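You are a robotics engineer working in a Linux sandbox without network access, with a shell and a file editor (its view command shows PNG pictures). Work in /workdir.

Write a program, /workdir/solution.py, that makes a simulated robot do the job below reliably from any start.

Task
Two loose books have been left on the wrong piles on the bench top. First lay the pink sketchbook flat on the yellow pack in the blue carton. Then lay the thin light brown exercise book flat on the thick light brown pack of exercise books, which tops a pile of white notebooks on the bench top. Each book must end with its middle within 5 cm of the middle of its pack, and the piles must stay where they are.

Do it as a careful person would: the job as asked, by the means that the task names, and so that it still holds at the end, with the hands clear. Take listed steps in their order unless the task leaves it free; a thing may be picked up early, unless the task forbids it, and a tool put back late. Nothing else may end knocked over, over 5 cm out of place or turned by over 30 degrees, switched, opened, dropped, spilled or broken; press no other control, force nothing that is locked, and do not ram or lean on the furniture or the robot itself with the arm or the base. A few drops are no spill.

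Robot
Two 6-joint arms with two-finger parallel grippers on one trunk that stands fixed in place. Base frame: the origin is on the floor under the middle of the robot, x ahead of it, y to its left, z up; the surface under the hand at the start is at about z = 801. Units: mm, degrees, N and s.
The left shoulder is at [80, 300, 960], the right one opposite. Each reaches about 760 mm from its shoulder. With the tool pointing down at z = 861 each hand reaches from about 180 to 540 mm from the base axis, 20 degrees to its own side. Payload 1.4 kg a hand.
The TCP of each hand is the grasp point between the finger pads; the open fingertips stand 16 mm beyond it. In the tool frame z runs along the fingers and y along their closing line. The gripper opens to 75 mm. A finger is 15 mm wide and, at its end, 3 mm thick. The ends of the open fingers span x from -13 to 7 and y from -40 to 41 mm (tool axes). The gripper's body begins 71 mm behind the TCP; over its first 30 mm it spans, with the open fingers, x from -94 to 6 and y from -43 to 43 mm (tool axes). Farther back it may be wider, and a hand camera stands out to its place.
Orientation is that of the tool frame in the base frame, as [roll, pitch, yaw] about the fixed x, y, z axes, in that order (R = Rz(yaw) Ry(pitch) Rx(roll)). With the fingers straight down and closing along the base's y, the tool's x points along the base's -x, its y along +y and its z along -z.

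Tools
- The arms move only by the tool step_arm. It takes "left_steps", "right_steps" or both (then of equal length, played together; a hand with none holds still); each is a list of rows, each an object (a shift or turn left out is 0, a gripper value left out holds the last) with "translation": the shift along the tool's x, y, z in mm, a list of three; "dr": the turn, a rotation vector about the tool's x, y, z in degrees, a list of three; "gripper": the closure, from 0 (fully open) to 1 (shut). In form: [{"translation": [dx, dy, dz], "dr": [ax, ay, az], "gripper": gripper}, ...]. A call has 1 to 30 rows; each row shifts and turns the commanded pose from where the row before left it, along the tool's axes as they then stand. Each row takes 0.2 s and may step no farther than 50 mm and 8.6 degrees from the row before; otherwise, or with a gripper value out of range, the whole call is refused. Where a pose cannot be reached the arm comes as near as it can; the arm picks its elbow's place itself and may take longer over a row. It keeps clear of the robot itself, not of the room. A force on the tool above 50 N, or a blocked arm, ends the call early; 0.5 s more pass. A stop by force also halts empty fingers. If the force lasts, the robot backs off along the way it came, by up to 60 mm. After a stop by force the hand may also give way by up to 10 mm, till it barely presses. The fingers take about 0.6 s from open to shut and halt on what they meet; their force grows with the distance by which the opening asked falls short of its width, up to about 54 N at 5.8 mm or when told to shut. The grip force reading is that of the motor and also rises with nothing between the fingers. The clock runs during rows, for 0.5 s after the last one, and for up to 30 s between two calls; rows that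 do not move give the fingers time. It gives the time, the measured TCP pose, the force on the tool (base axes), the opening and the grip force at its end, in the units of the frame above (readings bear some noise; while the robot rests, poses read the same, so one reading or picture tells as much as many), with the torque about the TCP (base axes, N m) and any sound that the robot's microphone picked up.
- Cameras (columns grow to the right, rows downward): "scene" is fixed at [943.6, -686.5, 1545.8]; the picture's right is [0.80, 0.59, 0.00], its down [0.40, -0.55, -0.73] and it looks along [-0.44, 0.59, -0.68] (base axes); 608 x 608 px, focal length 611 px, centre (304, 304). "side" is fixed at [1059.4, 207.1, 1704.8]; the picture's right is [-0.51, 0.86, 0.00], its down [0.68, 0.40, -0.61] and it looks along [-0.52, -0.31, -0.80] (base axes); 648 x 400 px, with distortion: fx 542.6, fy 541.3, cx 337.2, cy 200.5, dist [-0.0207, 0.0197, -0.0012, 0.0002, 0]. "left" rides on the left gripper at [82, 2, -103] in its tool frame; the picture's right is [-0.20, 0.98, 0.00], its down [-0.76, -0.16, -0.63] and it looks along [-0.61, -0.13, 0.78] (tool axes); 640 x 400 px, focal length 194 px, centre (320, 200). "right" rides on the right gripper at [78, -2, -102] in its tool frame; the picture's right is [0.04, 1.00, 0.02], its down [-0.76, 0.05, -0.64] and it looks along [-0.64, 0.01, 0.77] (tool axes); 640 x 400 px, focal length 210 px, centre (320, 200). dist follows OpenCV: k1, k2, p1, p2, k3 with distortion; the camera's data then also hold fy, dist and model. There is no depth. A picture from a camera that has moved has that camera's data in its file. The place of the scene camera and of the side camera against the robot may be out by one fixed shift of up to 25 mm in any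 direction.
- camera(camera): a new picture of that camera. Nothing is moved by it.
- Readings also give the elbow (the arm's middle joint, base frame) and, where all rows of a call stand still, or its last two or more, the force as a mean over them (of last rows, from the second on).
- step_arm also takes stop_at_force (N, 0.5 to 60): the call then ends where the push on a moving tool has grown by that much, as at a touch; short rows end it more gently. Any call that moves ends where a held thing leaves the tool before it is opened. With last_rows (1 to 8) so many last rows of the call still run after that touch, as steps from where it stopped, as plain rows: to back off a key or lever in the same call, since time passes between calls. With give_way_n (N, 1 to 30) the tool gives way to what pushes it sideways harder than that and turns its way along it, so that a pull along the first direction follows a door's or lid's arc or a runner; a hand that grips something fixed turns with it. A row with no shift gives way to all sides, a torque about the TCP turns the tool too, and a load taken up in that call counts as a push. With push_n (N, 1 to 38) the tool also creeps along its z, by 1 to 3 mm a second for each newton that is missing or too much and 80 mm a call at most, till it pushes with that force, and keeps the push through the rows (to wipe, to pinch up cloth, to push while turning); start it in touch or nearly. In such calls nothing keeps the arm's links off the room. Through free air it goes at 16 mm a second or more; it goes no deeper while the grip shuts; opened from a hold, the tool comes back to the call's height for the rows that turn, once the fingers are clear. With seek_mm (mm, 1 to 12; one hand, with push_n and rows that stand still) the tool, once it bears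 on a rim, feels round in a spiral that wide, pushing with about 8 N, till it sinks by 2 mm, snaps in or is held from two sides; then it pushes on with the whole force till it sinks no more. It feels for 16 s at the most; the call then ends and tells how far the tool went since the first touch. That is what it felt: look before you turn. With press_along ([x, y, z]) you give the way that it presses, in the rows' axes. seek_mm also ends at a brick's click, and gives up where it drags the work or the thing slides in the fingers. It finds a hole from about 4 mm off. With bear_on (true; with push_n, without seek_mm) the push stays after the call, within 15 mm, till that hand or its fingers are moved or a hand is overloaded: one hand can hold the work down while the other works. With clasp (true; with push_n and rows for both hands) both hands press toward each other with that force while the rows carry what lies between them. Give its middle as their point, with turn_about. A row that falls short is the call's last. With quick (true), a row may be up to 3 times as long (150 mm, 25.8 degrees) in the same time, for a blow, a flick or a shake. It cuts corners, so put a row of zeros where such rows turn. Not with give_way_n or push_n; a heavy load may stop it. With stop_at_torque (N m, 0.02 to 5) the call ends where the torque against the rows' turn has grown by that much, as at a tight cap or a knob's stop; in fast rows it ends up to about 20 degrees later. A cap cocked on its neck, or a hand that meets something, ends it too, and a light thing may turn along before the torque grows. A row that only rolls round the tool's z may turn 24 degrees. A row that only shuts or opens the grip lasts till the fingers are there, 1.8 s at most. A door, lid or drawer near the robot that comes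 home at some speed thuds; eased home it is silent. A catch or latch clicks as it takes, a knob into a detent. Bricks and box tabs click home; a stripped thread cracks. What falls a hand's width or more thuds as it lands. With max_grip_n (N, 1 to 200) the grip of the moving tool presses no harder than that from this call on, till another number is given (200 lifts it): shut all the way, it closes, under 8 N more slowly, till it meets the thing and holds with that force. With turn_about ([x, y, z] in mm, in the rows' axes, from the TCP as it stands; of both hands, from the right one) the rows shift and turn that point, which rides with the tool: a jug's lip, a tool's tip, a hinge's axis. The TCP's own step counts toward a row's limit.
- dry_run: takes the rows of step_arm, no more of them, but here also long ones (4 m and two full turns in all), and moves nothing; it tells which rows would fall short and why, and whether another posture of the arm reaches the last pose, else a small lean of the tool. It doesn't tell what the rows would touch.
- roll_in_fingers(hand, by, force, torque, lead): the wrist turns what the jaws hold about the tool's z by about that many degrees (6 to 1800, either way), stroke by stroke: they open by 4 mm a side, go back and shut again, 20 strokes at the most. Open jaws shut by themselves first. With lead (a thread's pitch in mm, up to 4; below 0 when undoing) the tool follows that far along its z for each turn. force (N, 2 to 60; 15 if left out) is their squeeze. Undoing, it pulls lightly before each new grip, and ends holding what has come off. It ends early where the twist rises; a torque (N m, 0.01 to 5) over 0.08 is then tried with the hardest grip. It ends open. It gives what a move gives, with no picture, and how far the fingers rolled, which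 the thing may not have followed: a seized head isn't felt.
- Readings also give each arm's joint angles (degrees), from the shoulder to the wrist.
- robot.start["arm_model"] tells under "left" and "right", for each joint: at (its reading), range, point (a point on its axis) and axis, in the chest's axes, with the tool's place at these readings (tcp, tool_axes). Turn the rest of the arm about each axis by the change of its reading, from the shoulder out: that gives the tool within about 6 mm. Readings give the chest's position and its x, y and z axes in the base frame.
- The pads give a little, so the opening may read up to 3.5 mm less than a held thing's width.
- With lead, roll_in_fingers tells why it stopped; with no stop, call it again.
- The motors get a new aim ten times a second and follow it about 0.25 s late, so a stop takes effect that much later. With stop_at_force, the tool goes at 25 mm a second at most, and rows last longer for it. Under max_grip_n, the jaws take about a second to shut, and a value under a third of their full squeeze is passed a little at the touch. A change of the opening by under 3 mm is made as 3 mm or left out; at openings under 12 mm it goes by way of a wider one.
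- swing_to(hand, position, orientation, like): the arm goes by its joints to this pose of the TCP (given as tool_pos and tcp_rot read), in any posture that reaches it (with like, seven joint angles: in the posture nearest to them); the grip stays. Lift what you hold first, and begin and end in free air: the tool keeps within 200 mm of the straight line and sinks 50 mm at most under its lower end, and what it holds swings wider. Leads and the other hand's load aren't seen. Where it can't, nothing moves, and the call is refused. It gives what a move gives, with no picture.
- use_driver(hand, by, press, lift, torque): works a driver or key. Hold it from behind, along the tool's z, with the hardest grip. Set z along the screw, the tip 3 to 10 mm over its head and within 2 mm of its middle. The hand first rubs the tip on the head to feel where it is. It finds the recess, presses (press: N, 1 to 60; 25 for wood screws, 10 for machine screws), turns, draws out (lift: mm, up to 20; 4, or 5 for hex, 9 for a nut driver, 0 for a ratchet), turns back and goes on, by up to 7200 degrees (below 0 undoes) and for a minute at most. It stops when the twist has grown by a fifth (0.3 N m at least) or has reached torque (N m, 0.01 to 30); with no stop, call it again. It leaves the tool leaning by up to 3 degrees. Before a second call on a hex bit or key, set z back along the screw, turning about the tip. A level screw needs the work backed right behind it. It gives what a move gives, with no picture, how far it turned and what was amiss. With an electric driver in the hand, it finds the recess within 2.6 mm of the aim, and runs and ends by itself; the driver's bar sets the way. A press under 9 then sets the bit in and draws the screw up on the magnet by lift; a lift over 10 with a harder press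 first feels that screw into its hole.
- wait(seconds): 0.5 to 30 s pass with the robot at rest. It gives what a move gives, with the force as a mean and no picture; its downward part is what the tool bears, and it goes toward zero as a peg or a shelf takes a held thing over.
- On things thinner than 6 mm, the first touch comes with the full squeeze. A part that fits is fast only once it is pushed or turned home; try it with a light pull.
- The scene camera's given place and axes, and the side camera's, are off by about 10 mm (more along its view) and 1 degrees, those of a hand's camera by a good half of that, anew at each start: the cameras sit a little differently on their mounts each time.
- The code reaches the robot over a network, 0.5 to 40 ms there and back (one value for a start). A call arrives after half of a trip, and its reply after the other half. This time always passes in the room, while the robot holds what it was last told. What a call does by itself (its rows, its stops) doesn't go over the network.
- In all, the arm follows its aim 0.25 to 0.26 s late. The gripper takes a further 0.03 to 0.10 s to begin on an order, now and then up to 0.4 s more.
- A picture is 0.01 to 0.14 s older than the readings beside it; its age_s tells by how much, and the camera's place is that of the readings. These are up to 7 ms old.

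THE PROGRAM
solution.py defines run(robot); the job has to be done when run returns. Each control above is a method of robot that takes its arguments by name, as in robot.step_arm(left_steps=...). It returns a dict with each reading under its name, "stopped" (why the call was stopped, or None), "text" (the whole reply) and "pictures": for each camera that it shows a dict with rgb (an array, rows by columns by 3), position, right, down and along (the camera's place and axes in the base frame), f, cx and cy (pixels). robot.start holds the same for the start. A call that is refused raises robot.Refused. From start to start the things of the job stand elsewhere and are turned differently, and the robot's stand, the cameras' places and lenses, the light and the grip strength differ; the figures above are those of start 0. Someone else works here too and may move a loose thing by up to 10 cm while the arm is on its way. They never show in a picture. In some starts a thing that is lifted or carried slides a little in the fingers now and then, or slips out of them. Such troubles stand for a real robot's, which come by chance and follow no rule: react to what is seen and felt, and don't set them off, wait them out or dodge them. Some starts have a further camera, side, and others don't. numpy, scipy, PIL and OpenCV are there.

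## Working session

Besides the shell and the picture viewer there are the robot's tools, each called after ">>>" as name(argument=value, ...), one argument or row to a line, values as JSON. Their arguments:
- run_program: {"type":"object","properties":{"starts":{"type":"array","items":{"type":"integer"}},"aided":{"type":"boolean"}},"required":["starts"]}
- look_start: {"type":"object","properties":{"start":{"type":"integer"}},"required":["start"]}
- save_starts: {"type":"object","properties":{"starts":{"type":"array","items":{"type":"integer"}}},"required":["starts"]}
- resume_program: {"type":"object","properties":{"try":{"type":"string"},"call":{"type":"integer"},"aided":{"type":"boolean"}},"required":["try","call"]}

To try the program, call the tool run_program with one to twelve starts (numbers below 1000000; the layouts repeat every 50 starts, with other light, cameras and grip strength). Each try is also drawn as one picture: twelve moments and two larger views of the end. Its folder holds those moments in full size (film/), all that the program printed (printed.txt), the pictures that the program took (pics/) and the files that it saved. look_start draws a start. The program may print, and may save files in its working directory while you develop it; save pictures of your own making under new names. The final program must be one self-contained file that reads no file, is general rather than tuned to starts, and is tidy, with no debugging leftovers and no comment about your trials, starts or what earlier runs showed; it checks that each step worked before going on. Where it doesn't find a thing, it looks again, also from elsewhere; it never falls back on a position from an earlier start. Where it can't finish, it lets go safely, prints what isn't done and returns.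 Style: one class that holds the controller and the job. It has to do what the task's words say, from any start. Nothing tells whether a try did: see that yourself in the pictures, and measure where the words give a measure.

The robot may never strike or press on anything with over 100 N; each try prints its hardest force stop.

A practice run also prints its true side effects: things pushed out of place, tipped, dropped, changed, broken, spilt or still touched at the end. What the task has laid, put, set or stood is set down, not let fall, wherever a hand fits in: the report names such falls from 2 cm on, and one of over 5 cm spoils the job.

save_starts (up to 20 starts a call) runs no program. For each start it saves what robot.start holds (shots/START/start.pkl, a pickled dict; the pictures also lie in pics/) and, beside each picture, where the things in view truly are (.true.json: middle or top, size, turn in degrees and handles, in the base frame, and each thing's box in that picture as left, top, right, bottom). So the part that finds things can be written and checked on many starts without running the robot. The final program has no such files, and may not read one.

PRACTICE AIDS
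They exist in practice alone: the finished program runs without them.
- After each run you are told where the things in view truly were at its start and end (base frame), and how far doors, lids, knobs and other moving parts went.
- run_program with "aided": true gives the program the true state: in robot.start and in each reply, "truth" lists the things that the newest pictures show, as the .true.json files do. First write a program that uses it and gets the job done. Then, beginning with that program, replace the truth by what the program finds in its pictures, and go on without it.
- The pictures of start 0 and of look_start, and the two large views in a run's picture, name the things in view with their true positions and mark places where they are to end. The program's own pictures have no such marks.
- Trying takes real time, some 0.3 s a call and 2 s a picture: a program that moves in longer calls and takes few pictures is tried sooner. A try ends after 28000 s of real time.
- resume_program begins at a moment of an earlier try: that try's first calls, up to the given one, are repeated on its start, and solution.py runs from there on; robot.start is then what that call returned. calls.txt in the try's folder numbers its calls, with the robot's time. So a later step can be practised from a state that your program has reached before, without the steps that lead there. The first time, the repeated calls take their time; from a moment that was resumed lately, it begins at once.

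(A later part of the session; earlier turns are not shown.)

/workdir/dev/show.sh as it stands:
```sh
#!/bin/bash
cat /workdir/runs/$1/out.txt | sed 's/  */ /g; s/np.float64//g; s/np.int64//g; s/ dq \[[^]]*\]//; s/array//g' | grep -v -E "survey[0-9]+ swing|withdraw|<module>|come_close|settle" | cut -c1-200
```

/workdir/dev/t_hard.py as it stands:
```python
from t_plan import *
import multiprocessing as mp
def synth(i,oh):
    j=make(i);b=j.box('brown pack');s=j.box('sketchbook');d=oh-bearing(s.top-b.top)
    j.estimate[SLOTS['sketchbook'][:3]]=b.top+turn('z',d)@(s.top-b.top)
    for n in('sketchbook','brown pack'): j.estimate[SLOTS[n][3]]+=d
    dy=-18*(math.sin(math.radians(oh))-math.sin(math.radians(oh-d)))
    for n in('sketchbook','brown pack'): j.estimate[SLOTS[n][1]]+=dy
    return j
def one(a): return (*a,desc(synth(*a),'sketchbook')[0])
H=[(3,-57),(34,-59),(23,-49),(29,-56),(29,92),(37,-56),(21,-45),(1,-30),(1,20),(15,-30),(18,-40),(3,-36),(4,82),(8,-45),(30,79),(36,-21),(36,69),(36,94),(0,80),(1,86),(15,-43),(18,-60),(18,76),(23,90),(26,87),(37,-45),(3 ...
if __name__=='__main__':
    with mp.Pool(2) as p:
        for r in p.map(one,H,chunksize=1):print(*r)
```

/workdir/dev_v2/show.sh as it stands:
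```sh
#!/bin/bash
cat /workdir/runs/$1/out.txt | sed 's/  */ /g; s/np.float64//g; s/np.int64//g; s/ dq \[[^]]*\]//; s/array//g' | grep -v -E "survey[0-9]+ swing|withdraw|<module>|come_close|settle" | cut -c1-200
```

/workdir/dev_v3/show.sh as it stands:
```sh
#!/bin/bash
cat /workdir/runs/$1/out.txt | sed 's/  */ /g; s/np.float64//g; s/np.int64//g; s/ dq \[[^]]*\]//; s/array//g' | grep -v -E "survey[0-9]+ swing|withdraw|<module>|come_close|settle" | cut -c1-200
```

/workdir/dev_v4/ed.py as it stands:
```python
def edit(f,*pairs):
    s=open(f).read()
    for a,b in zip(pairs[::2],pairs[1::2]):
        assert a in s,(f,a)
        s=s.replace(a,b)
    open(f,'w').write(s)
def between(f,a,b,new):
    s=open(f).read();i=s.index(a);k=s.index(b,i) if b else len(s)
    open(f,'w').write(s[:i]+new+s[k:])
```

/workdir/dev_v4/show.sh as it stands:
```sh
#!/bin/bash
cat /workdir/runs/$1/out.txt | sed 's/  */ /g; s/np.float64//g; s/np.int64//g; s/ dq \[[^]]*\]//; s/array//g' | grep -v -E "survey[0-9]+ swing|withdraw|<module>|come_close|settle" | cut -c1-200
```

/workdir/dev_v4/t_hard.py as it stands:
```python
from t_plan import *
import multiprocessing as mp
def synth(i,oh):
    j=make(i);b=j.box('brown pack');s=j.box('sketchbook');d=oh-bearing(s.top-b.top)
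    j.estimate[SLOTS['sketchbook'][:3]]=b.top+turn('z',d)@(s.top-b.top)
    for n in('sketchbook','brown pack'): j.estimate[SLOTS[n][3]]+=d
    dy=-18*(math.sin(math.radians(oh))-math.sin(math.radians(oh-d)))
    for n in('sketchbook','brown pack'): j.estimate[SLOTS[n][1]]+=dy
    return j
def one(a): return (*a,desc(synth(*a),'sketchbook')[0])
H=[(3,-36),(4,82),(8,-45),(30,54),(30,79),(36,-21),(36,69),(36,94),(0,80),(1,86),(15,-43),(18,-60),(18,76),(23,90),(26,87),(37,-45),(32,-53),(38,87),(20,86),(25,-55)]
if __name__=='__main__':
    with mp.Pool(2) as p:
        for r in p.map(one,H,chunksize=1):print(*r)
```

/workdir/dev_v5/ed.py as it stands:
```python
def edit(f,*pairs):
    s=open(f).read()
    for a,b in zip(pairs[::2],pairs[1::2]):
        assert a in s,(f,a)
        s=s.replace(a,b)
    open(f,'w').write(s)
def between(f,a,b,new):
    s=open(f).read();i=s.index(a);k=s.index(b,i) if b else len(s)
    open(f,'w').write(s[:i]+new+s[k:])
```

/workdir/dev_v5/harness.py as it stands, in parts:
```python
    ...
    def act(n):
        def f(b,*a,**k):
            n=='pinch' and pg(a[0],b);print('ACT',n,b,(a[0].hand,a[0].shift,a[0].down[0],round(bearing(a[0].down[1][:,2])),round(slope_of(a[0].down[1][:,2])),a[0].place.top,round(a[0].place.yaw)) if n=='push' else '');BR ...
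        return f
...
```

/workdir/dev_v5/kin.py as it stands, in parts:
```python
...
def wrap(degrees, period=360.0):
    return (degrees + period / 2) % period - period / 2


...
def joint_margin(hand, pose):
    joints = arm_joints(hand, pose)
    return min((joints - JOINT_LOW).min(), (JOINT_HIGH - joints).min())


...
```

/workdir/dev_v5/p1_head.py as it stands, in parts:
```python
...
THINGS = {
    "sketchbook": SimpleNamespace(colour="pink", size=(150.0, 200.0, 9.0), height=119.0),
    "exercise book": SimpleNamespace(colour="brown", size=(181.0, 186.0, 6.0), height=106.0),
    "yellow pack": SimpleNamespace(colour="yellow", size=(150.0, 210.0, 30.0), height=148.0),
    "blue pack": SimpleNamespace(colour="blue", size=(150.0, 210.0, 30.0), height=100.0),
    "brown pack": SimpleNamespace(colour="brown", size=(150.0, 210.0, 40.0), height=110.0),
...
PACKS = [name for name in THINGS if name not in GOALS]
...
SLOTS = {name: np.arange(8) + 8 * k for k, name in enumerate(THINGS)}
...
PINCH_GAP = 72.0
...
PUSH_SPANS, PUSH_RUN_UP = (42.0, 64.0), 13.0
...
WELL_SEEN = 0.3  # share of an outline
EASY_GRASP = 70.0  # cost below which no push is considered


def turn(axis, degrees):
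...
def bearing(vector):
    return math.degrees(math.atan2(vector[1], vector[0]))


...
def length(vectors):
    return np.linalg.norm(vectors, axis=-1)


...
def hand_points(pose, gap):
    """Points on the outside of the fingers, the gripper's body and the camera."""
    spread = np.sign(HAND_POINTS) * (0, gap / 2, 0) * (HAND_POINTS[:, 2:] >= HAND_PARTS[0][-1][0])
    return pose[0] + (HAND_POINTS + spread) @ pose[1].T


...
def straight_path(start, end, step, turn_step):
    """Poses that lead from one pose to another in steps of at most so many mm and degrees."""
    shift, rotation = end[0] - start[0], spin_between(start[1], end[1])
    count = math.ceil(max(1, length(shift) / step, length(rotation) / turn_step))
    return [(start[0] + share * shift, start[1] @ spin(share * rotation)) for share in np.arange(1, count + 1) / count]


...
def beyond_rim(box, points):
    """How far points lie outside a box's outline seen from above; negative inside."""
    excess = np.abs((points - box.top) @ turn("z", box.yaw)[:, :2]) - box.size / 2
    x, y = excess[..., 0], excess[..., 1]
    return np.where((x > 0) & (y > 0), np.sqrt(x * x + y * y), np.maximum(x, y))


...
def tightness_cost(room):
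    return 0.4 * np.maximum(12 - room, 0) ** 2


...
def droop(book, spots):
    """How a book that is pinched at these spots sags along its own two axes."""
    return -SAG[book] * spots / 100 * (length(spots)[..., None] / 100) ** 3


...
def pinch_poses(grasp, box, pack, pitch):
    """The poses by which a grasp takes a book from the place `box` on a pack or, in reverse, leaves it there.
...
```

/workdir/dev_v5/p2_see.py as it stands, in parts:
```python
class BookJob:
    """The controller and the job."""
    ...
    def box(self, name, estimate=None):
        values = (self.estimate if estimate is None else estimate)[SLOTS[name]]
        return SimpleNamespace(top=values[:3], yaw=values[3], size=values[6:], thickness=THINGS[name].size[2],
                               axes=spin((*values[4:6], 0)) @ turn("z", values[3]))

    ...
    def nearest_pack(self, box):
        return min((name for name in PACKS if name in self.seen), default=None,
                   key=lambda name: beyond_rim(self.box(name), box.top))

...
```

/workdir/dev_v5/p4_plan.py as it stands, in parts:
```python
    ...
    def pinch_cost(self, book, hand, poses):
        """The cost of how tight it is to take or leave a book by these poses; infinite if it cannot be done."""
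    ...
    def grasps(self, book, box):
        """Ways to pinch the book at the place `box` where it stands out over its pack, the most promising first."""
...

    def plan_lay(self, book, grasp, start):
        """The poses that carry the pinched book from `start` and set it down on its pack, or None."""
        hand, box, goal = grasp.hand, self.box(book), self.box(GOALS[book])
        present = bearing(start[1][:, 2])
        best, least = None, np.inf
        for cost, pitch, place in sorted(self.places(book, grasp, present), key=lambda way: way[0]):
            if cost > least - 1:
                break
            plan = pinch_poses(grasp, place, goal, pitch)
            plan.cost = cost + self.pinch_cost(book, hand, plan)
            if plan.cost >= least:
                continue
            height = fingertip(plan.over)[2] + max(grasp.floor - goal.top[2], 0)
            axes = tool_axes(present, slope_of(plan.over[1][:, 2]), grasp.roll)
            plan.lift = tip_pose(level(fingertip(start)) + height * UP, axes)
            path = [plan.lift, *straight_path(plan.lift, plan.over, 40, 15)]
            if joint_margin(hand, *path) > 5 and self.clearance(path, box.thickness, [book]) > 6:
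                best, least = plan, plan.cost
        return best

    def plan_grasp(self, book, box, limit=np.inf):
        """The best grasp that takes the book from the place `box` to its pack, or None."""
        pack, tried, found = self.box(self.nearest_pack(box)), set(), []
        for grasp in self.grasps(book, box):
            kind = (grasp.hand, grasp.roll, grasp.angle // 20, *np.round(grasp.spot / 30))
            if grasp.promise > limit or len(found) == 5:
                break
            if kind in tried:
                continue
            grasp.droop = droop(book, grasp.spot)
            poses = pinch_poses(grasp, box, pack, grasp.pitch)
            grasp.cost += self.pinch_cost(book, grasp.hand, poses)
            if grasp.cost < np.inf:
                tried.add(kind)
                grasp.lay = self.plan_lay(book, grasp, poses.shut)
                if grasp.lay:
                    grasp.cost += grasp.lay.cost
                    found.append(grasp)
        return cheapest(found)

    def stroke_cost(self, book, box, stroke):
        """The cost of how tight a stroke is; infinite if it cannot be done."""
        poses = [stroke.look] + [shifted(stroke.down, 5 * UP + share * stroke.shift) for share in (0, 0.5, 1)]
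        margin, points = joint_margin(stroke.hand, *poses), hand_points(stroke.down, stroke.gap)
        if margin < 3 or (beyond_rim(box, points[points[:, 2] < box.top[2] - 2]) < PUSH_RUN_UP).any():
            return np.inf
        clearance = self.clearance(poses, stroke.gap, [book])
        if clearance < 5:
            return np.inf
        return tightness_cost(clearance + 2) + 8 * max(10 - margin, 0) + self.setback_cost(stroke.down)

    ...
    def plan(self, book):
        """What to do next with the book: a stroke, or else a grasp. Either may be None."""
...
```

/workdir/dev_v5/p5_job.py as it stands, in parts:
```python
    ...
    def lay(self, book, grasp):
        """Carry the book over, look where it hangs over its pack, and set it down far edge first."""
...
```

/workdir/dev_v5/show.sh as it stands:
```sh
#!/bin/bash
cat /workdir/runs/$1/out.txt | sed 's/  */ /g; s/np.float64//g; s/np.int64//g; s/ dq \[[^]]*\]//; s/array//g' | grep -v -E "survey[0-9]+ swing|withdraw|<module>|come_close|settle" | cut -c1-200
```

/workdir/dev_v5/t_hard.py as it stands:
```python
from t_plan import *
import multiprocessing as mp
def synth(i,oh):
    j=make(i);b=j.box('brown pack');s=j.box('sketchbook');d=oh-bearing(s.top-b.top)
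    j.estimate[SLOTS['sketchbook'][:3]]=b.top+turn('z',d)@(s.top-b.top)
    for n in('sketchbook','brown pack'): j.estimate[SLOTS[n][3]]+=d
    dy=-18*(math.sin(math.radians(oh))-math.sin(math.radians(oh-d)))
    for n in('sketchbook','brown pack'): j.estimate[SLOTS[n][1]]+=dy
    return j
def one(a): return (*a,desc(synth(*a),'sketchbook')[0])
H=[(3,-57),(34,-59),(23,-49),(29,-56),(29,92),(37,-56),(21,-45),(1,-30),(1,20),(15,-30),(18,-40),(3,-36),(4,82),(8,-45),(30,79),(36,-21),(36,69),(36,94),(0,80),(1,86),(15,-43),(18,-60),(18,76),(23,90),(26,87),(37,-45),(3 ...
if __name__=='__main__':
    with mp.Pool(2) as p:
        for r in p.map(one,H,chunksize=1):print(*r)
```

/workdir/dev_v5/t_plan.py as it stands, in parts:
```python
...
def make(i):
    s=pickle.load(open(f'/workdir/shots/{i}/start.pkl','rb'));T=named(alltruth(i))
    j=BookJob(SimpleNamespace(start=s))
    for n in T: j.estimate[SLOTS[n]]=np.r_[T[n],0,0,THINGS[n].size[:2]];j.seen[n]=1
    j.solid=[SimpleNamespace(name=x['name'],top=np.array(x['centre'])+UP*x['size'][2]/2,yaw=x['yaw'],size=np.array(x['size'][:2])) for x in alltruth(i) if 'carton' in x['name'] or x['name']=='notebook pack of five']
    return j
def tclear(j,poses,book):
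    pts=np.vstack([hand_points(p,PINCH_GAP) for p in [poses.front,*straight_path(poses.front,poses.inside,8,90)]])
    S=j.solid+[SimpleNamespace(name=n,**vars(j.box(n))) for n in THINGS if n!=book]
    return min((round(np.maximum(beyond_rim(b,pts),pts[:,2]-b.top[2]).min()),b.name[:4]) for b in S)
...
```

```bash
cd /workdir/dev && cat > t_state.py <<'E'
from t_plan import *
import collections
def states(run):
    L=pickle.load(open(f'/workdir/runs/{run}/log.pkl','rb'))
    return L[0][2],{k:l[2] for k,l in enumerate(L) if l[0]=='state'}
def at(run,k):
    s,S=states(run);j=BookJob(SimpleNamespace(start=s));j.estimate=S[k]['estimate'].copy();j.seen=dict(S[k]['seen']);return j
def why(j,book,box):
    pack=j.box(j.nearest_pack(box));rows=[]
    for g in j.grasps(book,box):
        g.droop=droop(book,g.spot);P=pinch_poses(g,box,pack,g.pitch)
        jm=joint_margin(g.hand,P.inside,P.front,P.shut,P.look)
        path=[P.look,P.front,*straight_path(P.front,P.inside,16,90)]
        pts=np.vstack([hand_points(p,PINCH_GAP) for p in path]);c={}
        for n in j.seen:
            b=j.box(n);a,z=beyond_rim(b,pts),pts[:,2]-b.top[2]
            if n!=book:c[n[:3]]=np.maximum(a,z).min()
            if n in PACKS:c[n[:3]+'_pile']=np.maximum(a-42,z+40).min()
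        k=min(c,key=c.get)
        rows.append((min(jm-5,c[k]-3),g.hand,g.roll,g.pitch,round(wrap(box.yaw+g.angle)),g.spot.round(),round(jm),k,round(c[k],1),round(g.cost),g,P))
    rows.sort(key=lambda r:-r[0]);print(len(rows))
    for r in rows[:10]:
        L=j.plan_lay(book,r[-2],r[-1].shut);print(round(r[0],1),*r[1:-2],L and round(L.cost))
if __name__=='__main__':
    for run,k in(('026_start13021',36),('026_start3621',36),('026_start13021',62)):
        j=at(run,k);print(run,k);why(j,'sketchbook',j.box('sketchbook'))
E
python3 t_state.py
```

```text
026_start13021 36
227
-1.0 right -90 24 50 [-57.  80.] 6 exe 2.0 46 11
-1.4 right -90 17 50 [-57.  80.] 11 exe 1.6 41 11
-2.0 right 90 31 20 [-57.  76.] 31 exe 1.0 53 14
-2.2 right -90 10 50 [-57.  80.] 18 exe 0.8 36 11
-2.7 right -90 31 50 [-57.  80.] 2 bro 5.4 51 11
-3.0 right 90 31 20 [-63.  76.] 31 exe -0.0 62 13
-3.4 right 90 31 50 [-64.   4.] 11 exe -0.4 63 26
-3.4 right 90 31 70 [-51.  85.] 22 exe -0.4 62 15
-3.4 right 90 31 40 [-55.  78.] 40 exe -0.4 52 14
-3.4 right 90 31 30 [-65.  77.] 36 exe -0.4 65 14
026_start3621 36
341
0.9 right -90 24 50 [-51.  80.] 6 bro 3.9 45 11
0.8 right -90 17 50 [-51.  80.] 11 bro 3.8 40 11
-2.6 right -90 31 50 [-51.  80.] 2 bro 3.4 49 11
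-2.7 right -90 24 50 [-57.  80.] 6 exe 0.3 46 11
-2.9 right 90 31 20 [-57.  76.] 31 exe 0.1 54 13
-2.9 right 90 31 10 [-61.  77.] 26 exe 0.1 61 15
-3.3 right -90 31 50 [-57.  80.] 2 exe 4.5 51 11
-3.8 right -90 31 50 [-63.  71.] 1 exe 3.5 59 11
-4.1 right -90 31 50 [-63.  63.] 1 exe 2.9 59 12
-4.3 right 90 31 70 [-51.  85.] 15 exe -1.3 62 15
026_start13021 62
235
-2.2 right 90 31 20 [-63.  77.] 31 exe 0.8 62 13
-3.6 right 90 31 60 [-60.  74.] 22 exe -0.6 57 15
-3.6 right 90 31 50 [-64.  71.] 39 exe -0.6 62 15
-3.6 right 90 31 60 [-60.  65.] 16 exe -0.6 56 15
-3.6 right 90 31 50 [-57.  80.] 44 exe -0.6 54 13
-3.6 right 90 31 50 [-64.  63.] 35 exe -0.6 61 15
-3.6 right 90 31 40 [-61.  78.] 40 exe -0.6 59 14
-3.6 right 90 31 30 [-65.  77.] 36 exe -0.6 65 14
-5.0 left -90 24 -70 [ 52. -75.] 0 yel_pile -1.4 62 None
-5.0 left -90 24 -70 [ 52. -84.] 0 yel 0.8 66 None
```

```bash
cd /workdir/dev && (python3 t_plan.py $(seq 0 19) > /tmp/a.txt & python3 t_plan.py $(seq 20 39) > /tmp/b.txt; wait); cat /tmp/a.txt /tmp/b.txt | sed 's/  */ /g'
```

```text
0 [ 696 -133] oh117 65 l+ [ 51 -79] hd6 lv69 p10 lay-44/12 o10 (10brow)(14yell) 1s | 48 r+ [ 0 -69] hd0 lv-0 p10 lay10/6 o21 (10blue)(14brow) 0s
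1 [694 -46] oh134 49 l+ [ 56 -76] hd-6 lv22 p10 lay4/6 o26 (11brow)(14yell) 1s | 53 r+ [ 10 -69] hd10 lv1 p10 lay20/6 o23 (9blue)(14brow) 0s
2 [645 -1] oh48 [-1>59 r 127/25 sk-8 p36 r-4] 45 l+ [56 76] hd-17 lv-22 p10 lay-17/6 o25 (12brow)(14yell) 7s | 58 r+ [-30 -69] hd-7 lv30 p10 lay-7/6 o25 (10blue)(14brow) 0s
3 [657 -7] oh124 69 l+ [ 52 -83] hd3 lv60 p10 lay33/12 o25 (8yell)(14yell) 1s | 48 r+ [ 7 -69] hd2 lv-8 p10 lay12/6 o21 (10blue)(14brow) 0s
4 [684 106] oh-114 59 r+ [-16 -77] hd35 lv-11 p10 lay75/6 o15 (16brow)(16yell) 0s | 61 r+ [-19 -69] hd7 lv31 p10 lay7/6 o28 (9blue)(14brow) 0s
5 [657 133] oh152 43 l- [ 50 -79] hd-8 lv-4 p10 lay2/6 o25 (15brow)(14yell) 0s | 54 r+ [ 29 -70] hd20 lv-4 p10 lay40/6 o15 (8blue)(14brow) 0s
6 [666 125] oh-12 [-1>72 l -113/40 sk0 p36 r4] 57 l+ [-58 76] hd-9 lv-44 p10 lay41/6 o15 (10brow)(11brow) 6s | 64 r+ [ 44 -74] hd36 lv14 p10 lay56/6 o8 (10blue)(14brow) 0s
7 [677 -64] oh180 41 r+ [ 44 -79] hd20 lv1 p10 lay60/6 o15 (16brow)(11disp) 0s | 84 r+ [ 63 -72] hd25 lv-19 p10 lay45/12 o5 (9blue)(14brow) 2s
8 [673 -78] oh103 88 l+ [ 51 -83] hd1 lv83 p31 lay-39/12 o12 (7yell)(14yell) 7s | 46 r+ [ 0 -69] hd2 lv-0 p10 lay2/6 o20 (10blue)(14brow) 0s
9 [612 17] oh-34 [-1>71 l -135/40 sk24 p36 r7] 48 r+ [-56 76] hd12 lv22 p10 lay12/6 o26 (10brow)(14yell) 8s | 54 r+ [ 25 -69] hd13 lv-14 p10 lay33/6 o16 (9blue)(14brow) 0s
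10 [642 200] oh-23 [-1>65 l -125/55 sk8 p36 r6] 44 l+ [-50 79] hd1 lv-4 p10 lay1/6 o26 (19brow)(14yell) 6s | 57 r+ [ 33 -72] hd29 lv7 p10 lay49/6 o12 (9blue)(14brow) 0s
11 [643 -73] oh74 [-1>65 r 153/25 sk-24 p36 r-4] 43 r+ [56 79] hd29 lv10 p10 lay79/6 o0 (10brow)(22disp) 7s | 48 r+ [ -7 -69] hd-2 lv8 p10 lay-12/6 o22 (10blue)(14brow) 0s
12 [641 -16] oh-75 51 r+ [-54 -79] hd33 lv-42 p10 lay53/12 o0 (14brow)(17disp) 0s | 46 r+ [ 0 -69] hd0 lv-0 p10 lay-0/6 o20 (10blue)(14brow) 0s
13 [625 159] oh-79 42 r+ [-56 -76] hd40 lv-22 p10 lay70/6 o0 (11brow)(18yell) 0s | 49 r+ [ 0 -69] hd5 lv-0 p10 lay5/6 o21 (10blue)(14brow) 0s
14 [652 171] oh38 [-1>78 l 118/25 sk-0 p28 r-3] 54 l- [58 76] hd15 lv44 p10 lay15/6 o27 (10brow)(14yell) 7s | 90 l+ [-48 -72] hd-23 lv6 p10 lay27/6 o32 (8blue)(14brow) 1s
15 [ 695 -157] oh112 66 l+ [ 51 -79] hd1 lv69 p10 lay-49/12 o10 (9brow)(14yell) 1s | 49 r+ [ 0 -69] hd-1 lv-0 p10 lay9/6 o20 (10blue)(14brow) 0s
16 [672 -54] oh-22 [-1>82 l -123/55 sk32 p28 r11] 47 r+ [-53 81] hd18 lv12 p10 lay78/6 o15 (17brow)(21yell) 6s | 62 r- [ 37 -69] hd4 lv-38 p10 lay24/6 o15 (10blue)(14brow) 0s
17 [627 45] oh-66 [81>75 l -76/25 sk-8 p36 r-3] 56 r+ [-51 -62] hd21 lv-53 p10 lay41/12 o16 (9brow)(17yell) 7s | 47 r+ [ 0 -69] hd0 lv-0 p10 lay10/6 o20 (10blue)(14brow) 0s
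18 [708 16] oh91 [95>77 l -100/95 sk0 p32 r0] 48 r+ [54 71] hd20 lv-35 p10 lay50/12 o5 (10brow)(14yell) 5s | 50 r+ [ 0 -69] hd-7 lv-0 p10 lay-7/6 o20 (9blue)(14brow) 0s
19 [701 -21] oh52 [-1>66 r 131/25 sk-8 p32 r-5] 48 l+ [59 73] hd-4 lv-1 p10 lay-4/6 o26 (12brow)(14yell) 4s | 62 r+ [-30 -69] hd0 lv30 p10 lay-0/6 o27 (10blue)(14brow) 0s
20 [689 -16] oh63 [-1>71 r 142/25 sk-16 p32 r-5] 49 l+ [56 76] hd-3 lv-22 p10 lay-3/6 o25 (10brow)(14yell) 6s | 54 r+ [-22 -69] hd3 lv23 p10 lay-7/6 o22 (10blue)(14brow) 0s
21 [614 -42] oh23 [-1>93 r -78/40 sk0 p36 r8] 77 r+ [-56 79] hd50 lv-10 p17 lay60/6 o15 (4exer)(23yell) 13s | 86 r- [-55 -72] hd-31 lv12 p10 lay19/6 o28 (9blue)(14brow) 2s
22 [690 14] oh47 [-1>71 r 127/40 sk-0 p28 r-7] 53 l+ [44 79] hd-0 lv-1 p10 lay-0/6 o29 (9brow)(14yell) 5s | 74 r+ [-37 -69] hd5 lv38 p10 lay5/17 o26 (10blue)(13sket) 1s
23 [660 49] oh13 [-1>76 l -88/40 sk0 p36 r7] 61 r+ [-56 79] hd39 lv-10 p17 lay59/6 o15 (7brow)(22disp) 7s | 90 l+ [-63 -72] hd-33 lv19 p10 lay7/6 o24 (9blue)(14brow) 2s
24 [670 -25] oh33 [-1>66 r 111/25 sk0 p36 r-4] 56 l- [58 76] hd7 lv44 p10 lay-43/6 o2 (11brow)(14yell) 5s | 75 r+ [-52 -69] hd3 lv53 p10 lay3/12 o25 (10blue)(14brow) 1s
25 [661 -92] oh-8 [-1>70 l -108/40 sk0 p36 r8] 56 r+ [-59 73] hd30 lv1 p10 lay70/6 o15 (9brow)(10brow) 6s | 72 r+ [ 52 -70] hd16 lv-25 p10 lay56/6 o3 (8blue)(10note) 2s
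26 [652 126] oh127 56 l+ [ 52 -83] hd6 lv60 p10 lay26/12 o26 (12yell)(14yell) 1s | 49 r+ [ 10 -69] hd13 lv1 p10 lay23/6 o19 (9blue)(14brow) 0s
27 [622 137] oh6 [-1>74 l -94/40 sk0 p36 r7] 61 r+ [-56 79] hd33 lv-10 p10 lay53/6 o15 (6brow)(22yell) 8s | [105>95 r -97/25 sk0 p36 r-2] 59 r+ [ 69 -19] hd51 lv-18 p10 lay51/12 o25 (13note)(14brow) 2s
28 [610 -59] oh-127 42 r+ [-56 -79] hd13 lv10 p10 lay83/6 o0 (15brow)(18brow) 0s | 65 r+ [-45 -69] hd-5 lv45 p10 lay15/12 o23 (10blue)(14brow) 0s
29 [684 -10] oh-123 42 r+ [-44 -79] hd16 lv-1 p10 lay86/6 o2 (16brow)(14yell) 0s | 61 r- [-30 -69] hd3 lv30 p10 lay3/12 o25 (10blue)(14brow) 0s
30 [713 85] oh-175 45 r+ [ 44 -79] hd24 lv1 p10 lay64/6 o18 (15brow)(14yell) 0s | 80 r+ [ 59 -74] hd43 lv2 p10 lay53/6 o12 (10blue)(14brow) 1s
31 [565 -62] oh-24 [-1>60 l -126/40 sk0 p40 r4] 44 r+ [-56 76] hd18 lv22 p10 lay8/6 o25 (11brow)(14yell) 9s | 59 r+ [ 40 -72] hd24 lv1 p10 lay54/6 o6 (9blue)(14brow) 0s
32 [ 621 -102] oh56 [-1>60 r 135/25 sk-0 p40 r-3] 45 r+ [56 79] hd12 lv10 p10 lay82/6 o0 (11brow)(20yell) 7s | 55 r+ [-22 -69] hd-4 lv23 p10 lay-4/6 o27 (9blue)(14brow) 0s
33 [547 2] oh166 44 r+ [ 53 -81] hd15 lv12 p10 lay15/6 o22 (16brow)(14yell) 0s | 58 r+ [ 33 -72] hd35 lv7 p10 lay55/6 o13 (9blue)(14brow) 0s
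34 [658 82] oh-136 45 r+ [ 41 -77] hd52 lv-13 p10 lay62/6 o15 (13exer)(10disp) 0s | 83 r+ [-45 -69] hd0 lv45 p10 lay10/14 o28 (10blue)(14brow) 2s
35 [665 4] oh27 [-1>66 r 106/25 sk0 p36 r-4] 56 l- [58 76] hd2 lv44 p10 lay-48/6 o4 (10brow)(14yell) 5s | 84 r+ [-45 -69] hd-7 lv45 p10 lay-7/14 o27 (10blue)(14brow) 1s
36 [782 -25] oh130 64 l+ [ 52 -83] hd9 lv60 p10 lay29/12 o25 (15disp)(14yell) 1s | 51 r+ [ 7 -69] hd4 lv-8 p10 lay14/6 o22 (10blue)(14brow) 0s
37 [674 76] oh57 [-1>70 r 136/25 sk-16 p28 r-5] 48 l- [59 73] hd1 lv-1 p10 lay1/6 o24 (11brow)(14yell) 6s | 58 r+ [-30 -69] hd1 lv30 p10 lay1/6 o24 (10blue)(14brow) 0s
38 [637 19] oh11 [-1>78 l -90/40 sk0 p36 r7] 63 r+ [-56 79] hd37 lv-10 p17 lay67/6 o15 (7brow)(20brow) 8s | 87 r+ [ 0 -69] hd-3 lv-0 p10 lay47/12 o43 (10blue)(14brow) 2s
39 [626 -70] oh134 50 l+ [ 53 -81] hd-17 lv12 p10 lay3/12 o24 (12yell)(14yell) 0s | 55 r+ [ 22 -69] hd-7 lv-23 p17 lay23/6 o18 (9blue)(14brow) 0s
```

```bash
cd /workdir && for d in runs/01[2-9]_* runs/02*_*; do [ -f $d/out.txt ] && echo "$(basename $d) $(grep -E '^ACT|^Starting|^The hands|^Giving' $d/out.txt | awk '{printf "%s:%s ", $2, substr($3,1,2)}')"; done | grep -v -E "^[0-9]+_start[0-9]+ (push:sk )?pinch:sk lay:sk (push:ex )?pinch:ex lay:ex $" | cut -c1-170
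```

```text
012_start22 slide:sk slide:sk slide:sk slide:sk pinch:sk lay:sk pinch:ex lay:ex 
014_start22 
014_start3 
015_start22 
015_start3 
016_start59 push:sk pinch:sk lay:sk over::th pinch:sk lay:sk over::th pinch:sk pinch:sk pinch:sk pinch:sk 
016_start64 push:sk pinch:sk pinch:sk 
016_start66 push:sk pinch:sk 
018_start12131 push:sk push:sk pinch:sk lay:sk pinch:ex lay:ex 
019_start109 push:sk over::th push:sk pinch:sk lay:sk pinch:ex lay:ex 
019_start137 hands:ca 
020_start151 pinch:sk lay:sk pinch:ex over::te hands:ca 
020_start154 pinch:sk lay:sk pinch:ex over::te pinch:ex lay:ex 
020_start155 pinch:sk lay:sk pinch:ex over::te push:ex pinch:ex lay:ex 
020_start162 pinch:sk over::te hands:ca 
020_start178 pinch:sk over::te pinch:sk lay:sk pinch:ex lay:ex 
020_start183 pinch:sk over::te pinch:sk lay:sk pinch:ex lay:ex 
021_start200 push:sk push:sk push:sk pinch:sk lay:sk pinch:ex lay:ex 
021_start203 push:sk push:sk pinch:sk lay:sk pinch:ex lay:ex 
021_start204 push:sk hands:ca 
021_start213 push:sk push:sk pinch:sk lay:sk pinch:ex lay:ex 
021_start215 push:sk push:sk pinch:sk lay:sk pinch:ex lay:ex 
021_start226 push:sk push:sk pinch:sk lay:sk pinch:ex lay:ex 
021_start239 push:sk push:sk pinch:sk lay:sk pinch:ex lay:ex 
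022_start3621 push:sk pinch:sk hands:ca 
023_start273 push:sk pinch:sk over::th hands:ca 
023_start3621 push:sk pinch:sk lay:sk pinch:ex push:ex pinch:ex lay:ex 
024_start258 pinch:sk push:sk pinch:sk lay:sk pinch:ex push:ex pinch:ex pinch:ex pinch:ex push:ex pinch:ex hands:ca 
024_start321 push:sk pinch:sk lay:sk pinch:ex pinch:ex pinch:ex push:ex pinch:ex pinch:ex pinch:ex pinch:ex 
026_start13021 push:sk push:sk hands:ca 
```

```bash
cd /workdir/dev && ./show.sh 018_start12131 | head -24; cat > t_jump.py <<'E'
import glob,pickle,numpy as np,sys
N=['sk','ex','ye','bl','br']
for d in sorted(glob.glob('/workdir/runs/01[6-9]_*')+glob.glob('/workdir/runs/02[1256]_*')):
    t=open(d+'/out.txt').read().split('\n')
    import re
    prev={};act=None;o=[]
    aided=any(l.startswith('      T') for l in t)
    for l in t:
        if l.startswith('ACT'):act=l.split()[1]+':'+l.split()[2][:2];first=True
        if aided and l.startswith('      T'):
            n=l.split()[1][:2];v=np.array(l.split('[')[1].strip(' ]').split(),float)[:2];items=[(n,v)]
        elif not aided and l.startswith('UPDATE'):
            items=[(n,np.array(v.split(),float)[:2]) for n,v in re.findall(r'(sk|ex|ye|bl|br)\[([^\]]*)\]',l)]
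        else: continue
        for n,v in items:
            if n in prev and np.linalg.norm(v-prev[n])>9 and not(act and act.endswith(n)):o.append((act,n,(v-prev[n]).round().tolist()))
            prev[n]=v
    if o:print(d.split('/')[-1],o)
E
python3 t_jump.py
```

```text
UPDATE 14 ['scene', 'side', 'left', 'right'] sk[607 -85 912 54]1.0 ex[ 534 -332 899 84]1.0 ye[511 210 940 89]0.9 bl[ 578 -337 893 84]0.4 br[564 -67 903 54]0.4 [ 1.1 -1.3 0.1 0.4 -0.1 -3.1]
ACT push sketchbook ('left', ([-31.2, -42.9, 0. ]), ([615.4, -7.2, 924.1]), -36, 40, ([ 589. , -119. , 912.4]), 58)
 #15 reach_out727 swing722 l tip [592.2 6.9 998.4] err [-0.9 -2.6 2.2] gap 43.2
UPDATE 21 ['scene', 'side', 'left'] sk[608 -84 912 54]1.0 ex[ 535 -332 899 84]1.0 ye[512 211 940 89]0.8 bl[ 579 -336 892 84]0.4 br[565 -66 903 54]0.3 [-2.1 -2. 0.1 -1.7 0.9 0.6]
 #22 push933 move693 l tip [628.5 -14.1 953.5] err [0.2 0. 2.3] gap 43.2
 #23 push934 move693 l tip [627.4 -13.7 929.3] err [-0.9 0.3 -2.7] gap 43.2
 #24 push936 move693 l tip [630.9 -15.6 919.6] err [ 2.4 -1.5 3.3] gap 43.2
 #25 put_right1033 push937 l tip [629.4 -15.7 918.4] err [ 1. -1.6 2.1] gap 43.2
 #26 push938 move693 l tip [606.1 -49.7 919.8] err [8.5 7. 3.5] gap 43.6
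 #27 put_right1033 push939 l tip [605.6 -48.6 920.1] err [8. 8.1 3.8] gap 43.2
 #28 push940 move693 l tip [604.4 -50.1 953.9] err [ 1. -1.6 2.7] gap 43.2
UPDATE 36 ['scene', 'side', 'left'] sk[ 595 -104 912 57]1.0 ex[ 535 -331 898 84]1.0 ye[513 212 940 89]0.9 bl[ 579 -336 892 84]0.4 br[566 -65 903 54]0.5 [-1.7 -2.2 1.6 -1.9 -0. 1.1]
ACT push sketchbook ('left', ([-20.5, -32. , 0. ]), ([572.3, -8.9, 923. ]), -33, 36, ([ 588.3, -124.5, 911.9]), 62)
 #37 reach_out727 swing722 l tip [545. 3.1 999.7] err [-0.4 -2.1 3.4] gap 43.2
UPDATE 43 ['scene', 'side', 'left'] sk[ 595 -104 912 57]1.0 ex[ 536 -331 898 84]1.0 ye[513 212 939 89]0.8 bl[ 580 -336 892 84]0.4 br[566 -65 902 54]0.5 [-1.5 -0.6 0.2 -1.8 0.9 0.3]
 #44 push933 move693 l tip [584.3 -14.7 950.6] err [-1. 1.7 -0.4] gap 43.2
 #45 push934 move693 l tip [584. -14.5 930. ] err [-1.3 1.9 -2. ] gap 43.2
 #48 push936 move693 l tip [587.6 -17.9 919.2] err [ 2.2 -1.4 3. ] gap 43.2
 #49 put_right1033 push937 l tip [587.8 -18.3 918.1] err [ 2.4 -1.8 1.8] gap 43.2
 #50 push938 move693 l tip [573.2 -42.6 919.3] err [8. 5.5 3. ] gap 43.6
 #51 put_right1033 push939 l tip [574.2 -41.6 920. ] err [9. 6.5 3.6] gap 43.2
 #52 push940 move693 l tip [569.6 -40.9 949.9] err [ 0.7 1.1 -1. ] gap 43.2
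UPDATE 60 ['scene', 'side', 'left'] sk[ 589 -114 912 61]1.0 ex[ 535 -331 898 84]1.0 ye[513 212 939 89]0.9 bl[ 580 -336 892 84]0.4 br[566 -65 902 54]0.5 [-0.8 -1.4 1.4 -1.8 -0.1 1.1]
PLAN sketchbook {'cost': (41.7), 'promise': (36.7), 'hand': 'right', 'roll': (-90), 'spot': ([-57.3, 76.9]), 'angle': (320), 'pitch': (10)}
016_start59 [('pinch:sk', 'ex', [37.0, -18.0]), ('pinch:sk', 'ex', [-31.0, 12.0]), ('pinch:sk', 'ex', [10.0, 1.0]), ('pinch:sk', 'ex', [-22.0, -8.0]), ('pinch:sk', 'ex', [33.0, 21.0]), ('pinch:sk', 'ex', [-27.0, -18.0]), ('pinch:sk', 'ex', [59.0, 15.0]), ('pinch:sk', 'ex', [-19.0, -10.0])]
```

```bash
cd /workdir/dev && grep -n "LEAST_ROOM\|tightness_cost" p*.py; cat > t_mc.py <<'E'
"""Monte Carlo of the planning loop with noisy pushes and looks: python3 t_mc.py N layout[:overhang] ..."""
from t_hard import *
def sim(a):
    spec,seed=a;rng=np.random.default_rng(seed);book='sketchbook'
    j=synth(*map(int,spec.split(':'))) if ':' in spec else make(int(spec))
    true=j.estimate.copy();o='';bias=rng.normal(3,6);fixed=np.zeros_like(true)
    for n in THINGS: fixed[SLOTS[n][:4]]=rng.normal(0,1,4)*(1.2,1.2,.7,.4)
    for _ in range(8):
        j.estimate=true+fixed
        s,g=j.plan(book)
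        if not(s or g):return spec,o+'X'
        if not s:
            b=j.box(book);P=pinch_poses(g,b,j.box('brown pack'),g.pitch);j.estimate=true
            c=tclear(j,P,book);return spec,o+f'{g.pitch}/{c[0]}{c[1][0]}'
        j.tried.append(s.down);b=j.box(book);d=length(s.shift)-PUSH_RUN_UP;k=1+(bias+rng.normal(0,2))/d
        true[SLOTS[book][:2]]+=k*(s.place.top-b.top)[:2]+rng.normal(0,2,2);true[SLOTS[book][3]]+=k*(s.place.yaw-b.yaw)+rng.normal(0,1.2);o+='p'
    return spec,o+'X'
if __name__=='__main__':
    N=int(sys.argv[1])
    with mp.Pool(2) as p:
        for spec in sys.argv[2:]:print(spec,*[r[1] for r in p.map(sim,[(spec,k) for k in range(N)],chunksize=1)],flush=True)
E
time OMP_NUM_THREADS=1 python3 t_mc.py 12 21 27 23
```

```text
p1_head.py:92:LEAST_ROOM = 3.0  # between the hand and anything that it should not touch
p1_head.py:282:def tightness_cost(room):
p4_plan.py:34:        if clearance > LEAST_ROOM:
p4_plan.py:36:        return tightness_cost(clearance) + self.setback_cost(poses.inside) if clearance > LEAST_ROOM else np.inf
p4_plan.py:57:            to_come = offset_cost(offsets) + tightness_cost(room)
p4_plan.py:58:            for k, hand in itertools.product(np.flatnonzero(room > LEAST_ROOM), HANDS):
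p4_plan.py:141:        return tightness_cost(clearance + 2) + 8 * max(10 - margin, 0) + self.setback_cost(stroke.down)
21 ppp31/5b p10/2b pp10/5e p31/5b p24/3b pp31/3e p31/5b pp10/5b pp31/4e p31/6b p10/3b p31/4b
27 p10/12b p10/6b p17/6b p10/12e p10/9b p10/7b p10/9b p10/5e p10/6b p10/6b p10/6e p10/4b
23 p17/6e p17/3e p10/3e p31/4e p31/8e p10/4e p10/2b p17/6e p10/4e p31/5b p31/7b p17/4b
real	3m56.805s
user	7m34.506s
sys	0m0.133s
```

```bash
cd /workdir/dev && python3 - <<'E'
from ed import *
edit('p1_head.py',
"LEAST_ROOM = 3.0  # between the hand and anything that it should not touch\n",
"LEAST_ROOM = -2.0  # between the hand's generous outline and other things, where no roomier way is left\n",
"    return 0.4 * np.maximum(12 - room, 0) ** 2\n",
"    return 0.4 * np.maximum(12 - room, 0) ** 2 + 8 * np.maximum(4 - room, 0)\n")
E
time OMP_NUM_THREADS=1 python3 t_mc.py 12 21 27 23
```

```text
21 p17/3b p10/2b p10/2e p24/-2e p10/0e p17/1e p24/0e p17/1e ppp17/0e pp31/4e pp31/0e pp10/6b
27 p10/12b p10/2e p10/10b p10/12e p10/9b p10/4e p10/9b p10/5e p10/6b pp10/6e p10/6e p10/4e
23 p10/0e p24/2b p24/2e p17/5e p17/1e pp31/3e p10/1e p17/6b p10/4e pp10/4e p24/2e pp31/5e
real	5m13.673s
user	9m55.599s
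sys	0m0.206s
```

```bash
cd /workdir/dev && python3 - <<'E'
from ed import *
between('p4_plan.py',"    def plan_grasp(","    def stroke_cost(",'''    def plan_grasp(self, book, box, limit=np.inf):
        """The best grasp that takes the book from the place `box` to its pack, or None."""
        pack, best, kinds = self.box(self.nearest_pack(box)), None, {}
        for grasp in self.grasps(book, box):
            if grasp.promise > limit - WORTH_A_TRY:
                break
            kind = (grasp.hand, grasp.roll, grasp.angle // 20, *np.round(grasp.spot / 30))
            to_beat = min(limit, kinds.get(kind, np.inf)) - WORTH_A_TRY
            if grasp.cost > to_beat:
                continue
            grasp.droop = droop(book, grasp.spot)
            poses = pinch_poses(grasp, box, pack, grasp.pitch)
            grasp.cost += self.pinch_cost(book, grasp.hand, poses)
            if grasp.cost < to_beat:
                kinds[kind] = grasp.cost
                grasp.lay = self.plan_lay(book, grasp, poses.shut, limit - grasp.cost)
                if grasp.lay:
                    grasp.cost += grasp.lay.cost
                    best, limit = grasp, grasp.cost
        return best

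''')
edit('p4_plan.py',"def plan_lay(self, book, grasp, start):","def plan_lay(self, book, grasp, start, limit=np.inf):",
"        present = bearing(start[1][:, 2])\n        best, least = None, np.inf\n","        present, best = bearing(start[1][:, 2]), None\n",
"if cost > least - 1:","if cost > limit - 1:","if plan.cost >= least:","if plan.cost >= limit:","best, least = plan, plan.cost","best, limit = plan, plan.cost")
edit('p1_head.py',"EASY_GRASP = 70.0  # cost below which no push is considered\n","EASY_GRASP = 70.0  # cost below which no push is considered\nWORTH_A_TRY = 8.0  # least saving in cost for which another grasp is worked out\n")
E
export OMP_NUM_THREADS=1; (python3 t_plan.py $(seq 0 19) > /tmp/a2.txt & python3 t_plan.py $(seq 20 39) > /tmp/b2.txt; wait); cat /tmp/a2.txt /tmp/b2.txt | sed 's/  */ /g' > /tmp/new.txt; cat /tmp/a.txt /tmp/b.txt | sed 's/  */ /g' > /tmp/old.txt; diff <(sed -E 's/ [0-9]+s( |$)/ /g' /tmp/old.txt) <(sed -E 's/ [0-9]+s( |$)/ /g' /tmp/new.txt) | grep '^>' ; grep -o -E ' [0-9]+s( |$)' /tmp/new.txt | tr -d '\n'
```

```text
> 0 [ 696 -133] oh117 73 l+ [ 56 -76] hd-24 lv22 p31 lay6/6 o25 (7yell)(14yell) | 48 r+ [ 0 -69] hd0 lv-0 p10 lay10/6 o21 (10blue)(14brow) 
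> 1 [694 -46] oh134 49 l+ [ 56 -76] hd-6 lv22 p10 lay4/6 o26 (11brow)(14yell) | 53 r+ [ 22 -69] hd0 lv-23 p10 lay20/6 o18 (10blue)(14brow) 
> 5 [657 133] oh152 44 l+ [ 50 -79] hd-8 lv-4 p10 lay-8/12 o26 (15brow)(14yell) | 54 r+ [ 29 -70] hd20 lv-4 p10 lay40/6 o15 (8blue)(14brow) 
> 6 [666 125] oh-12 [-1>72 l -113/40 sk0 p36 r4] 57 l+ [-58 76] hd-9 lv-44 p10 lay41/6 o15 (10brow)(11brow) | 64 r+ [ 48 -72] hd26 lv-6 p10 lay56/6 o4 (9blue)(8note) 
> 7 [677 -64] oh180 45 r+ [ 53 -81] hd30 lv12 p10 lay70/6 o15 (17brow)(18disp) | 84 r+ [ 63 -72] hd25 lv-19 p10 lay45/12 o5 (9blue)(14brow) 
> 9 [612 17] oh-34 [178>71 l -135/40 sk24 p36 r7] 48 r+ [-56 76] hd12 lv22 p10 lay12/6 o26 (10brow)(14yell) | 54 r+ [ 30 -69] hd3 lv-30 p10 lay33/6 o17 (10blue)(14brow) 
> 10 [642 200] oh-23 [-1>66 l -125/40 sk8 p36 r4] 47 l+ [-56 79] hd-1 lv-10 p10 lay-1/6 o22 (9brow)(14yell) | 57 r+ [ 33 -72] hd29 lv7 p10 lay49/6 o12 (9blue)(14brow) 
> 11 [643 -73] oh74 [221>66 r 153/25 sk-24 p36 r-4] 43 r+ [59 73] hd19 lv-1 p10 lay69/6 o0 (13brow)(17yell) | 48 r+ [ -7 -69] hd-2 lv8 p10 lay-12/6 o22 (10blue)(14brow) 
> 14 [652 171] oh38 [-1>80 l 118/25 sk-8 p36 r-4] 62 l- [58 76] hd14 lv44 p10 lay14/6 o27 (9brow)(14yell) | 88 l+ [-52 -74] hd-33 lv-8 p17 lay27/6 o28 (10blue)(14brow) 
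> 15 [ 695 -157] oh112 73 r- [ 51 -79] hd1 lv69 p10 lay41/12 o30 (9brow)(14yell) | 49 r+ [ 0 -69] hd-1 lv-0 p10 lay9/6 o20 (10blue)(14brow) 
> 16 [672 -54] oh-22 [185>82 l -123/55 sk32 p28 r11] 47 r+ [-53 81] hd18 lv12 p10 lay78/6 o15 (17brow)(21yell) | 63 r+ [ 37 -69] hd4 lv-38 p10 lay44/6 o15 (10blue)(14brow) 
> 17 [627 45] oh-66 [89>75 l -76/25 sk-8 p36 r-3] 56 r+ [-51 -62] hd21 lv-53 p10 lay41/12 o16 (9brow)(17yell) | 47 r+ [ 0 -69] hd0 lv-0 p10 lay10/6 o20 (10blue)(14brow) 
> 18 [708 16] oh91 [95>77 l -100/95 sk0 p32 r0] 48 r+ [54 79] hd20 lv-42 p10 lay50/6 o0 (11exer)(14disp) | 50 r+ [ 0 -69] hd-7 lv-0 p10 lay-7/6 o20 (9blue)(14brow) 
> 20 [689 -16] oh63 [178>71 r 142/25 sk-16 p32 r-5] 49 l+ [56 76] hd-3 lv-22 p10 lay-3/6 o25 (10brow)(14yell) | 54 r+ [-22 -69] hd3 lv23 p10 lay-7/6 o22 (10blue)(14brow) 
> 22 [690 14] oh47 [-1>65 r 127/40 sk-0 p28 r-7] 46 l+ [50 79] hd-0 lv4 p10 lay-0/6 o26 (10brow)(14yell) | 70 r+ [-41 -69] hd15 lv53 p10 lay15/12 o24 (9blue)(14brow) 
> 24 [670 -25] oh33 [-1>68 r 111/25 sk0 p36 r-4] 58 r+ [58 76] hd7 lv44 p10 lay27/6 o26 (11brow)(14yell) | 75 r+ [-52 -69] hd3 lv53 p10 lay3/12 o25 (10blue)(14brow) 
> 25 [661 -92] oh-8 [-1>80 l -108/40 sk0 p36 r8] 66 r- [-64 76] hd0 lv-50 p10 lay40/12 o15 (12brow)(13brow) | 74 r+ [ 55 -72] hd26 lv-12 p10 lay56/6 o0 (9blue)(14brow) 
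> 27 [622 137] oh6 [-1>74 l -94/40 sk0 p36 r7] 61 r+ [-56 79] hd33 lv-10 p10 lay53/6 o15 (6brow)(22yell) | 94 l+ [-67 -74] hd-47 lv4 p17 lay-7/6 o19 (10blue)(14brow) 
> 29 [684 -10] oh-123 43 r+ [-50 -79] hd16 lv4 p10 lay86/6 o1 (16brow)(14yell) | 61 r- [-30 -69] hd3 lv30 p10 lay3/12 o25 (10blue)(14brow) 
> 30 [713 85] oh-175 46 r+ [ 53 -81] hd34 lv12 p10 lay74/6 o15 (16brow)(20yell) | 82 r- [ 60 -69] hd3 lv-60 p10 lay13/12 o17 (10blue)(14brow) 
> 32 [ 621 -102] oh56 [255>60 r 135/25 sk-0 p40 r-3] 45 r+ [56 79] hd12 lv10 p10 lay82/6 o0 (11brow)(20yell) | 55 r+ [-22 -69] hd-4 lv23 p10 lay-4/6 o27 (9blue)(14brow) 
> 33 [547 2] oh166 44 r+ [ 53 -81] hd15 lv12 p10 lay15/6 o22 (16brow)(14yell) | 58 r+ [ 37 -70] hd25 lv-11 p10 lay55/6 o10 (8blue)(8note) 
> 34 [658 82] oh-136 45 r+ [ 41 -77] hd52 lv-13 p10 lay62/6 o15 (13exer)(10disp) | 76 r+ [-49 -69] hd10 lv61 p10 lay20/12 o25 (9blue)(14brow) 
> 35 [665 4] oh27 [-1>66 r 106/25 sk0 p36 r-4] 56 l- [58 76] hd2 lv44 p10 lay-48/6 o4 (10brow)(14yell) | 75 r+ [-49 -69] hd3 lv61 p10 lay3/12 o24 (9blue)(14brow) 
> 36 [782 -25] oh130 65 l+ [ 54 -79] hd-1 lv42 p10 lay19/6 o26 (7yell)(14yell) | 51 r+ [ 7 -69] hd4 lv-8 p10 lay14/6 o22 (10blue)(14brow) 
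> 37 [674 76] oh57 [256>71 r 136/25 sk-16 p28 r-5] 50 l+ [59 73] hd1 lv-1 p10 lay1/12 o24 (11brow)(14yell) | 58 r+ [-30 -69] hd1 lv30 p10 lay1/6 o24 (10blue)(14brow) 
> 38 [637 19] oh11 [-1>88 l -90/40 sk0 p36 r4] 73 r+ [-56 79] hd34 lv-10 p17 lay64/6 o15 (4brow)(24yell) | 93 r+ [-67 -69] hd-3 lv68 p10 lay37/6 o28 (10blue)(14brow) 
 3s  0s 0s  0s 7s  0s 1s  0s 0s  0s 0s  0s 6s  0s 0s  2s 5s  0s 5s  0s 6s  0s 5s  0s 0s  0s 0s  0s 6s  2s 3s  0s 4s  0s 7s  0s 4s  0s 5s  0s 4s  0s 12s  2s 5s  1s 6s  2s 5s  1s 6s  2s 0s  0s 7s  1s 0s  0s 0s  0s 0s  1s 10s  0s 6s  0s 0s  0s 0s  2s 5s  1s 0s  0s 5s  0s 9s  2s 0s  0s
```

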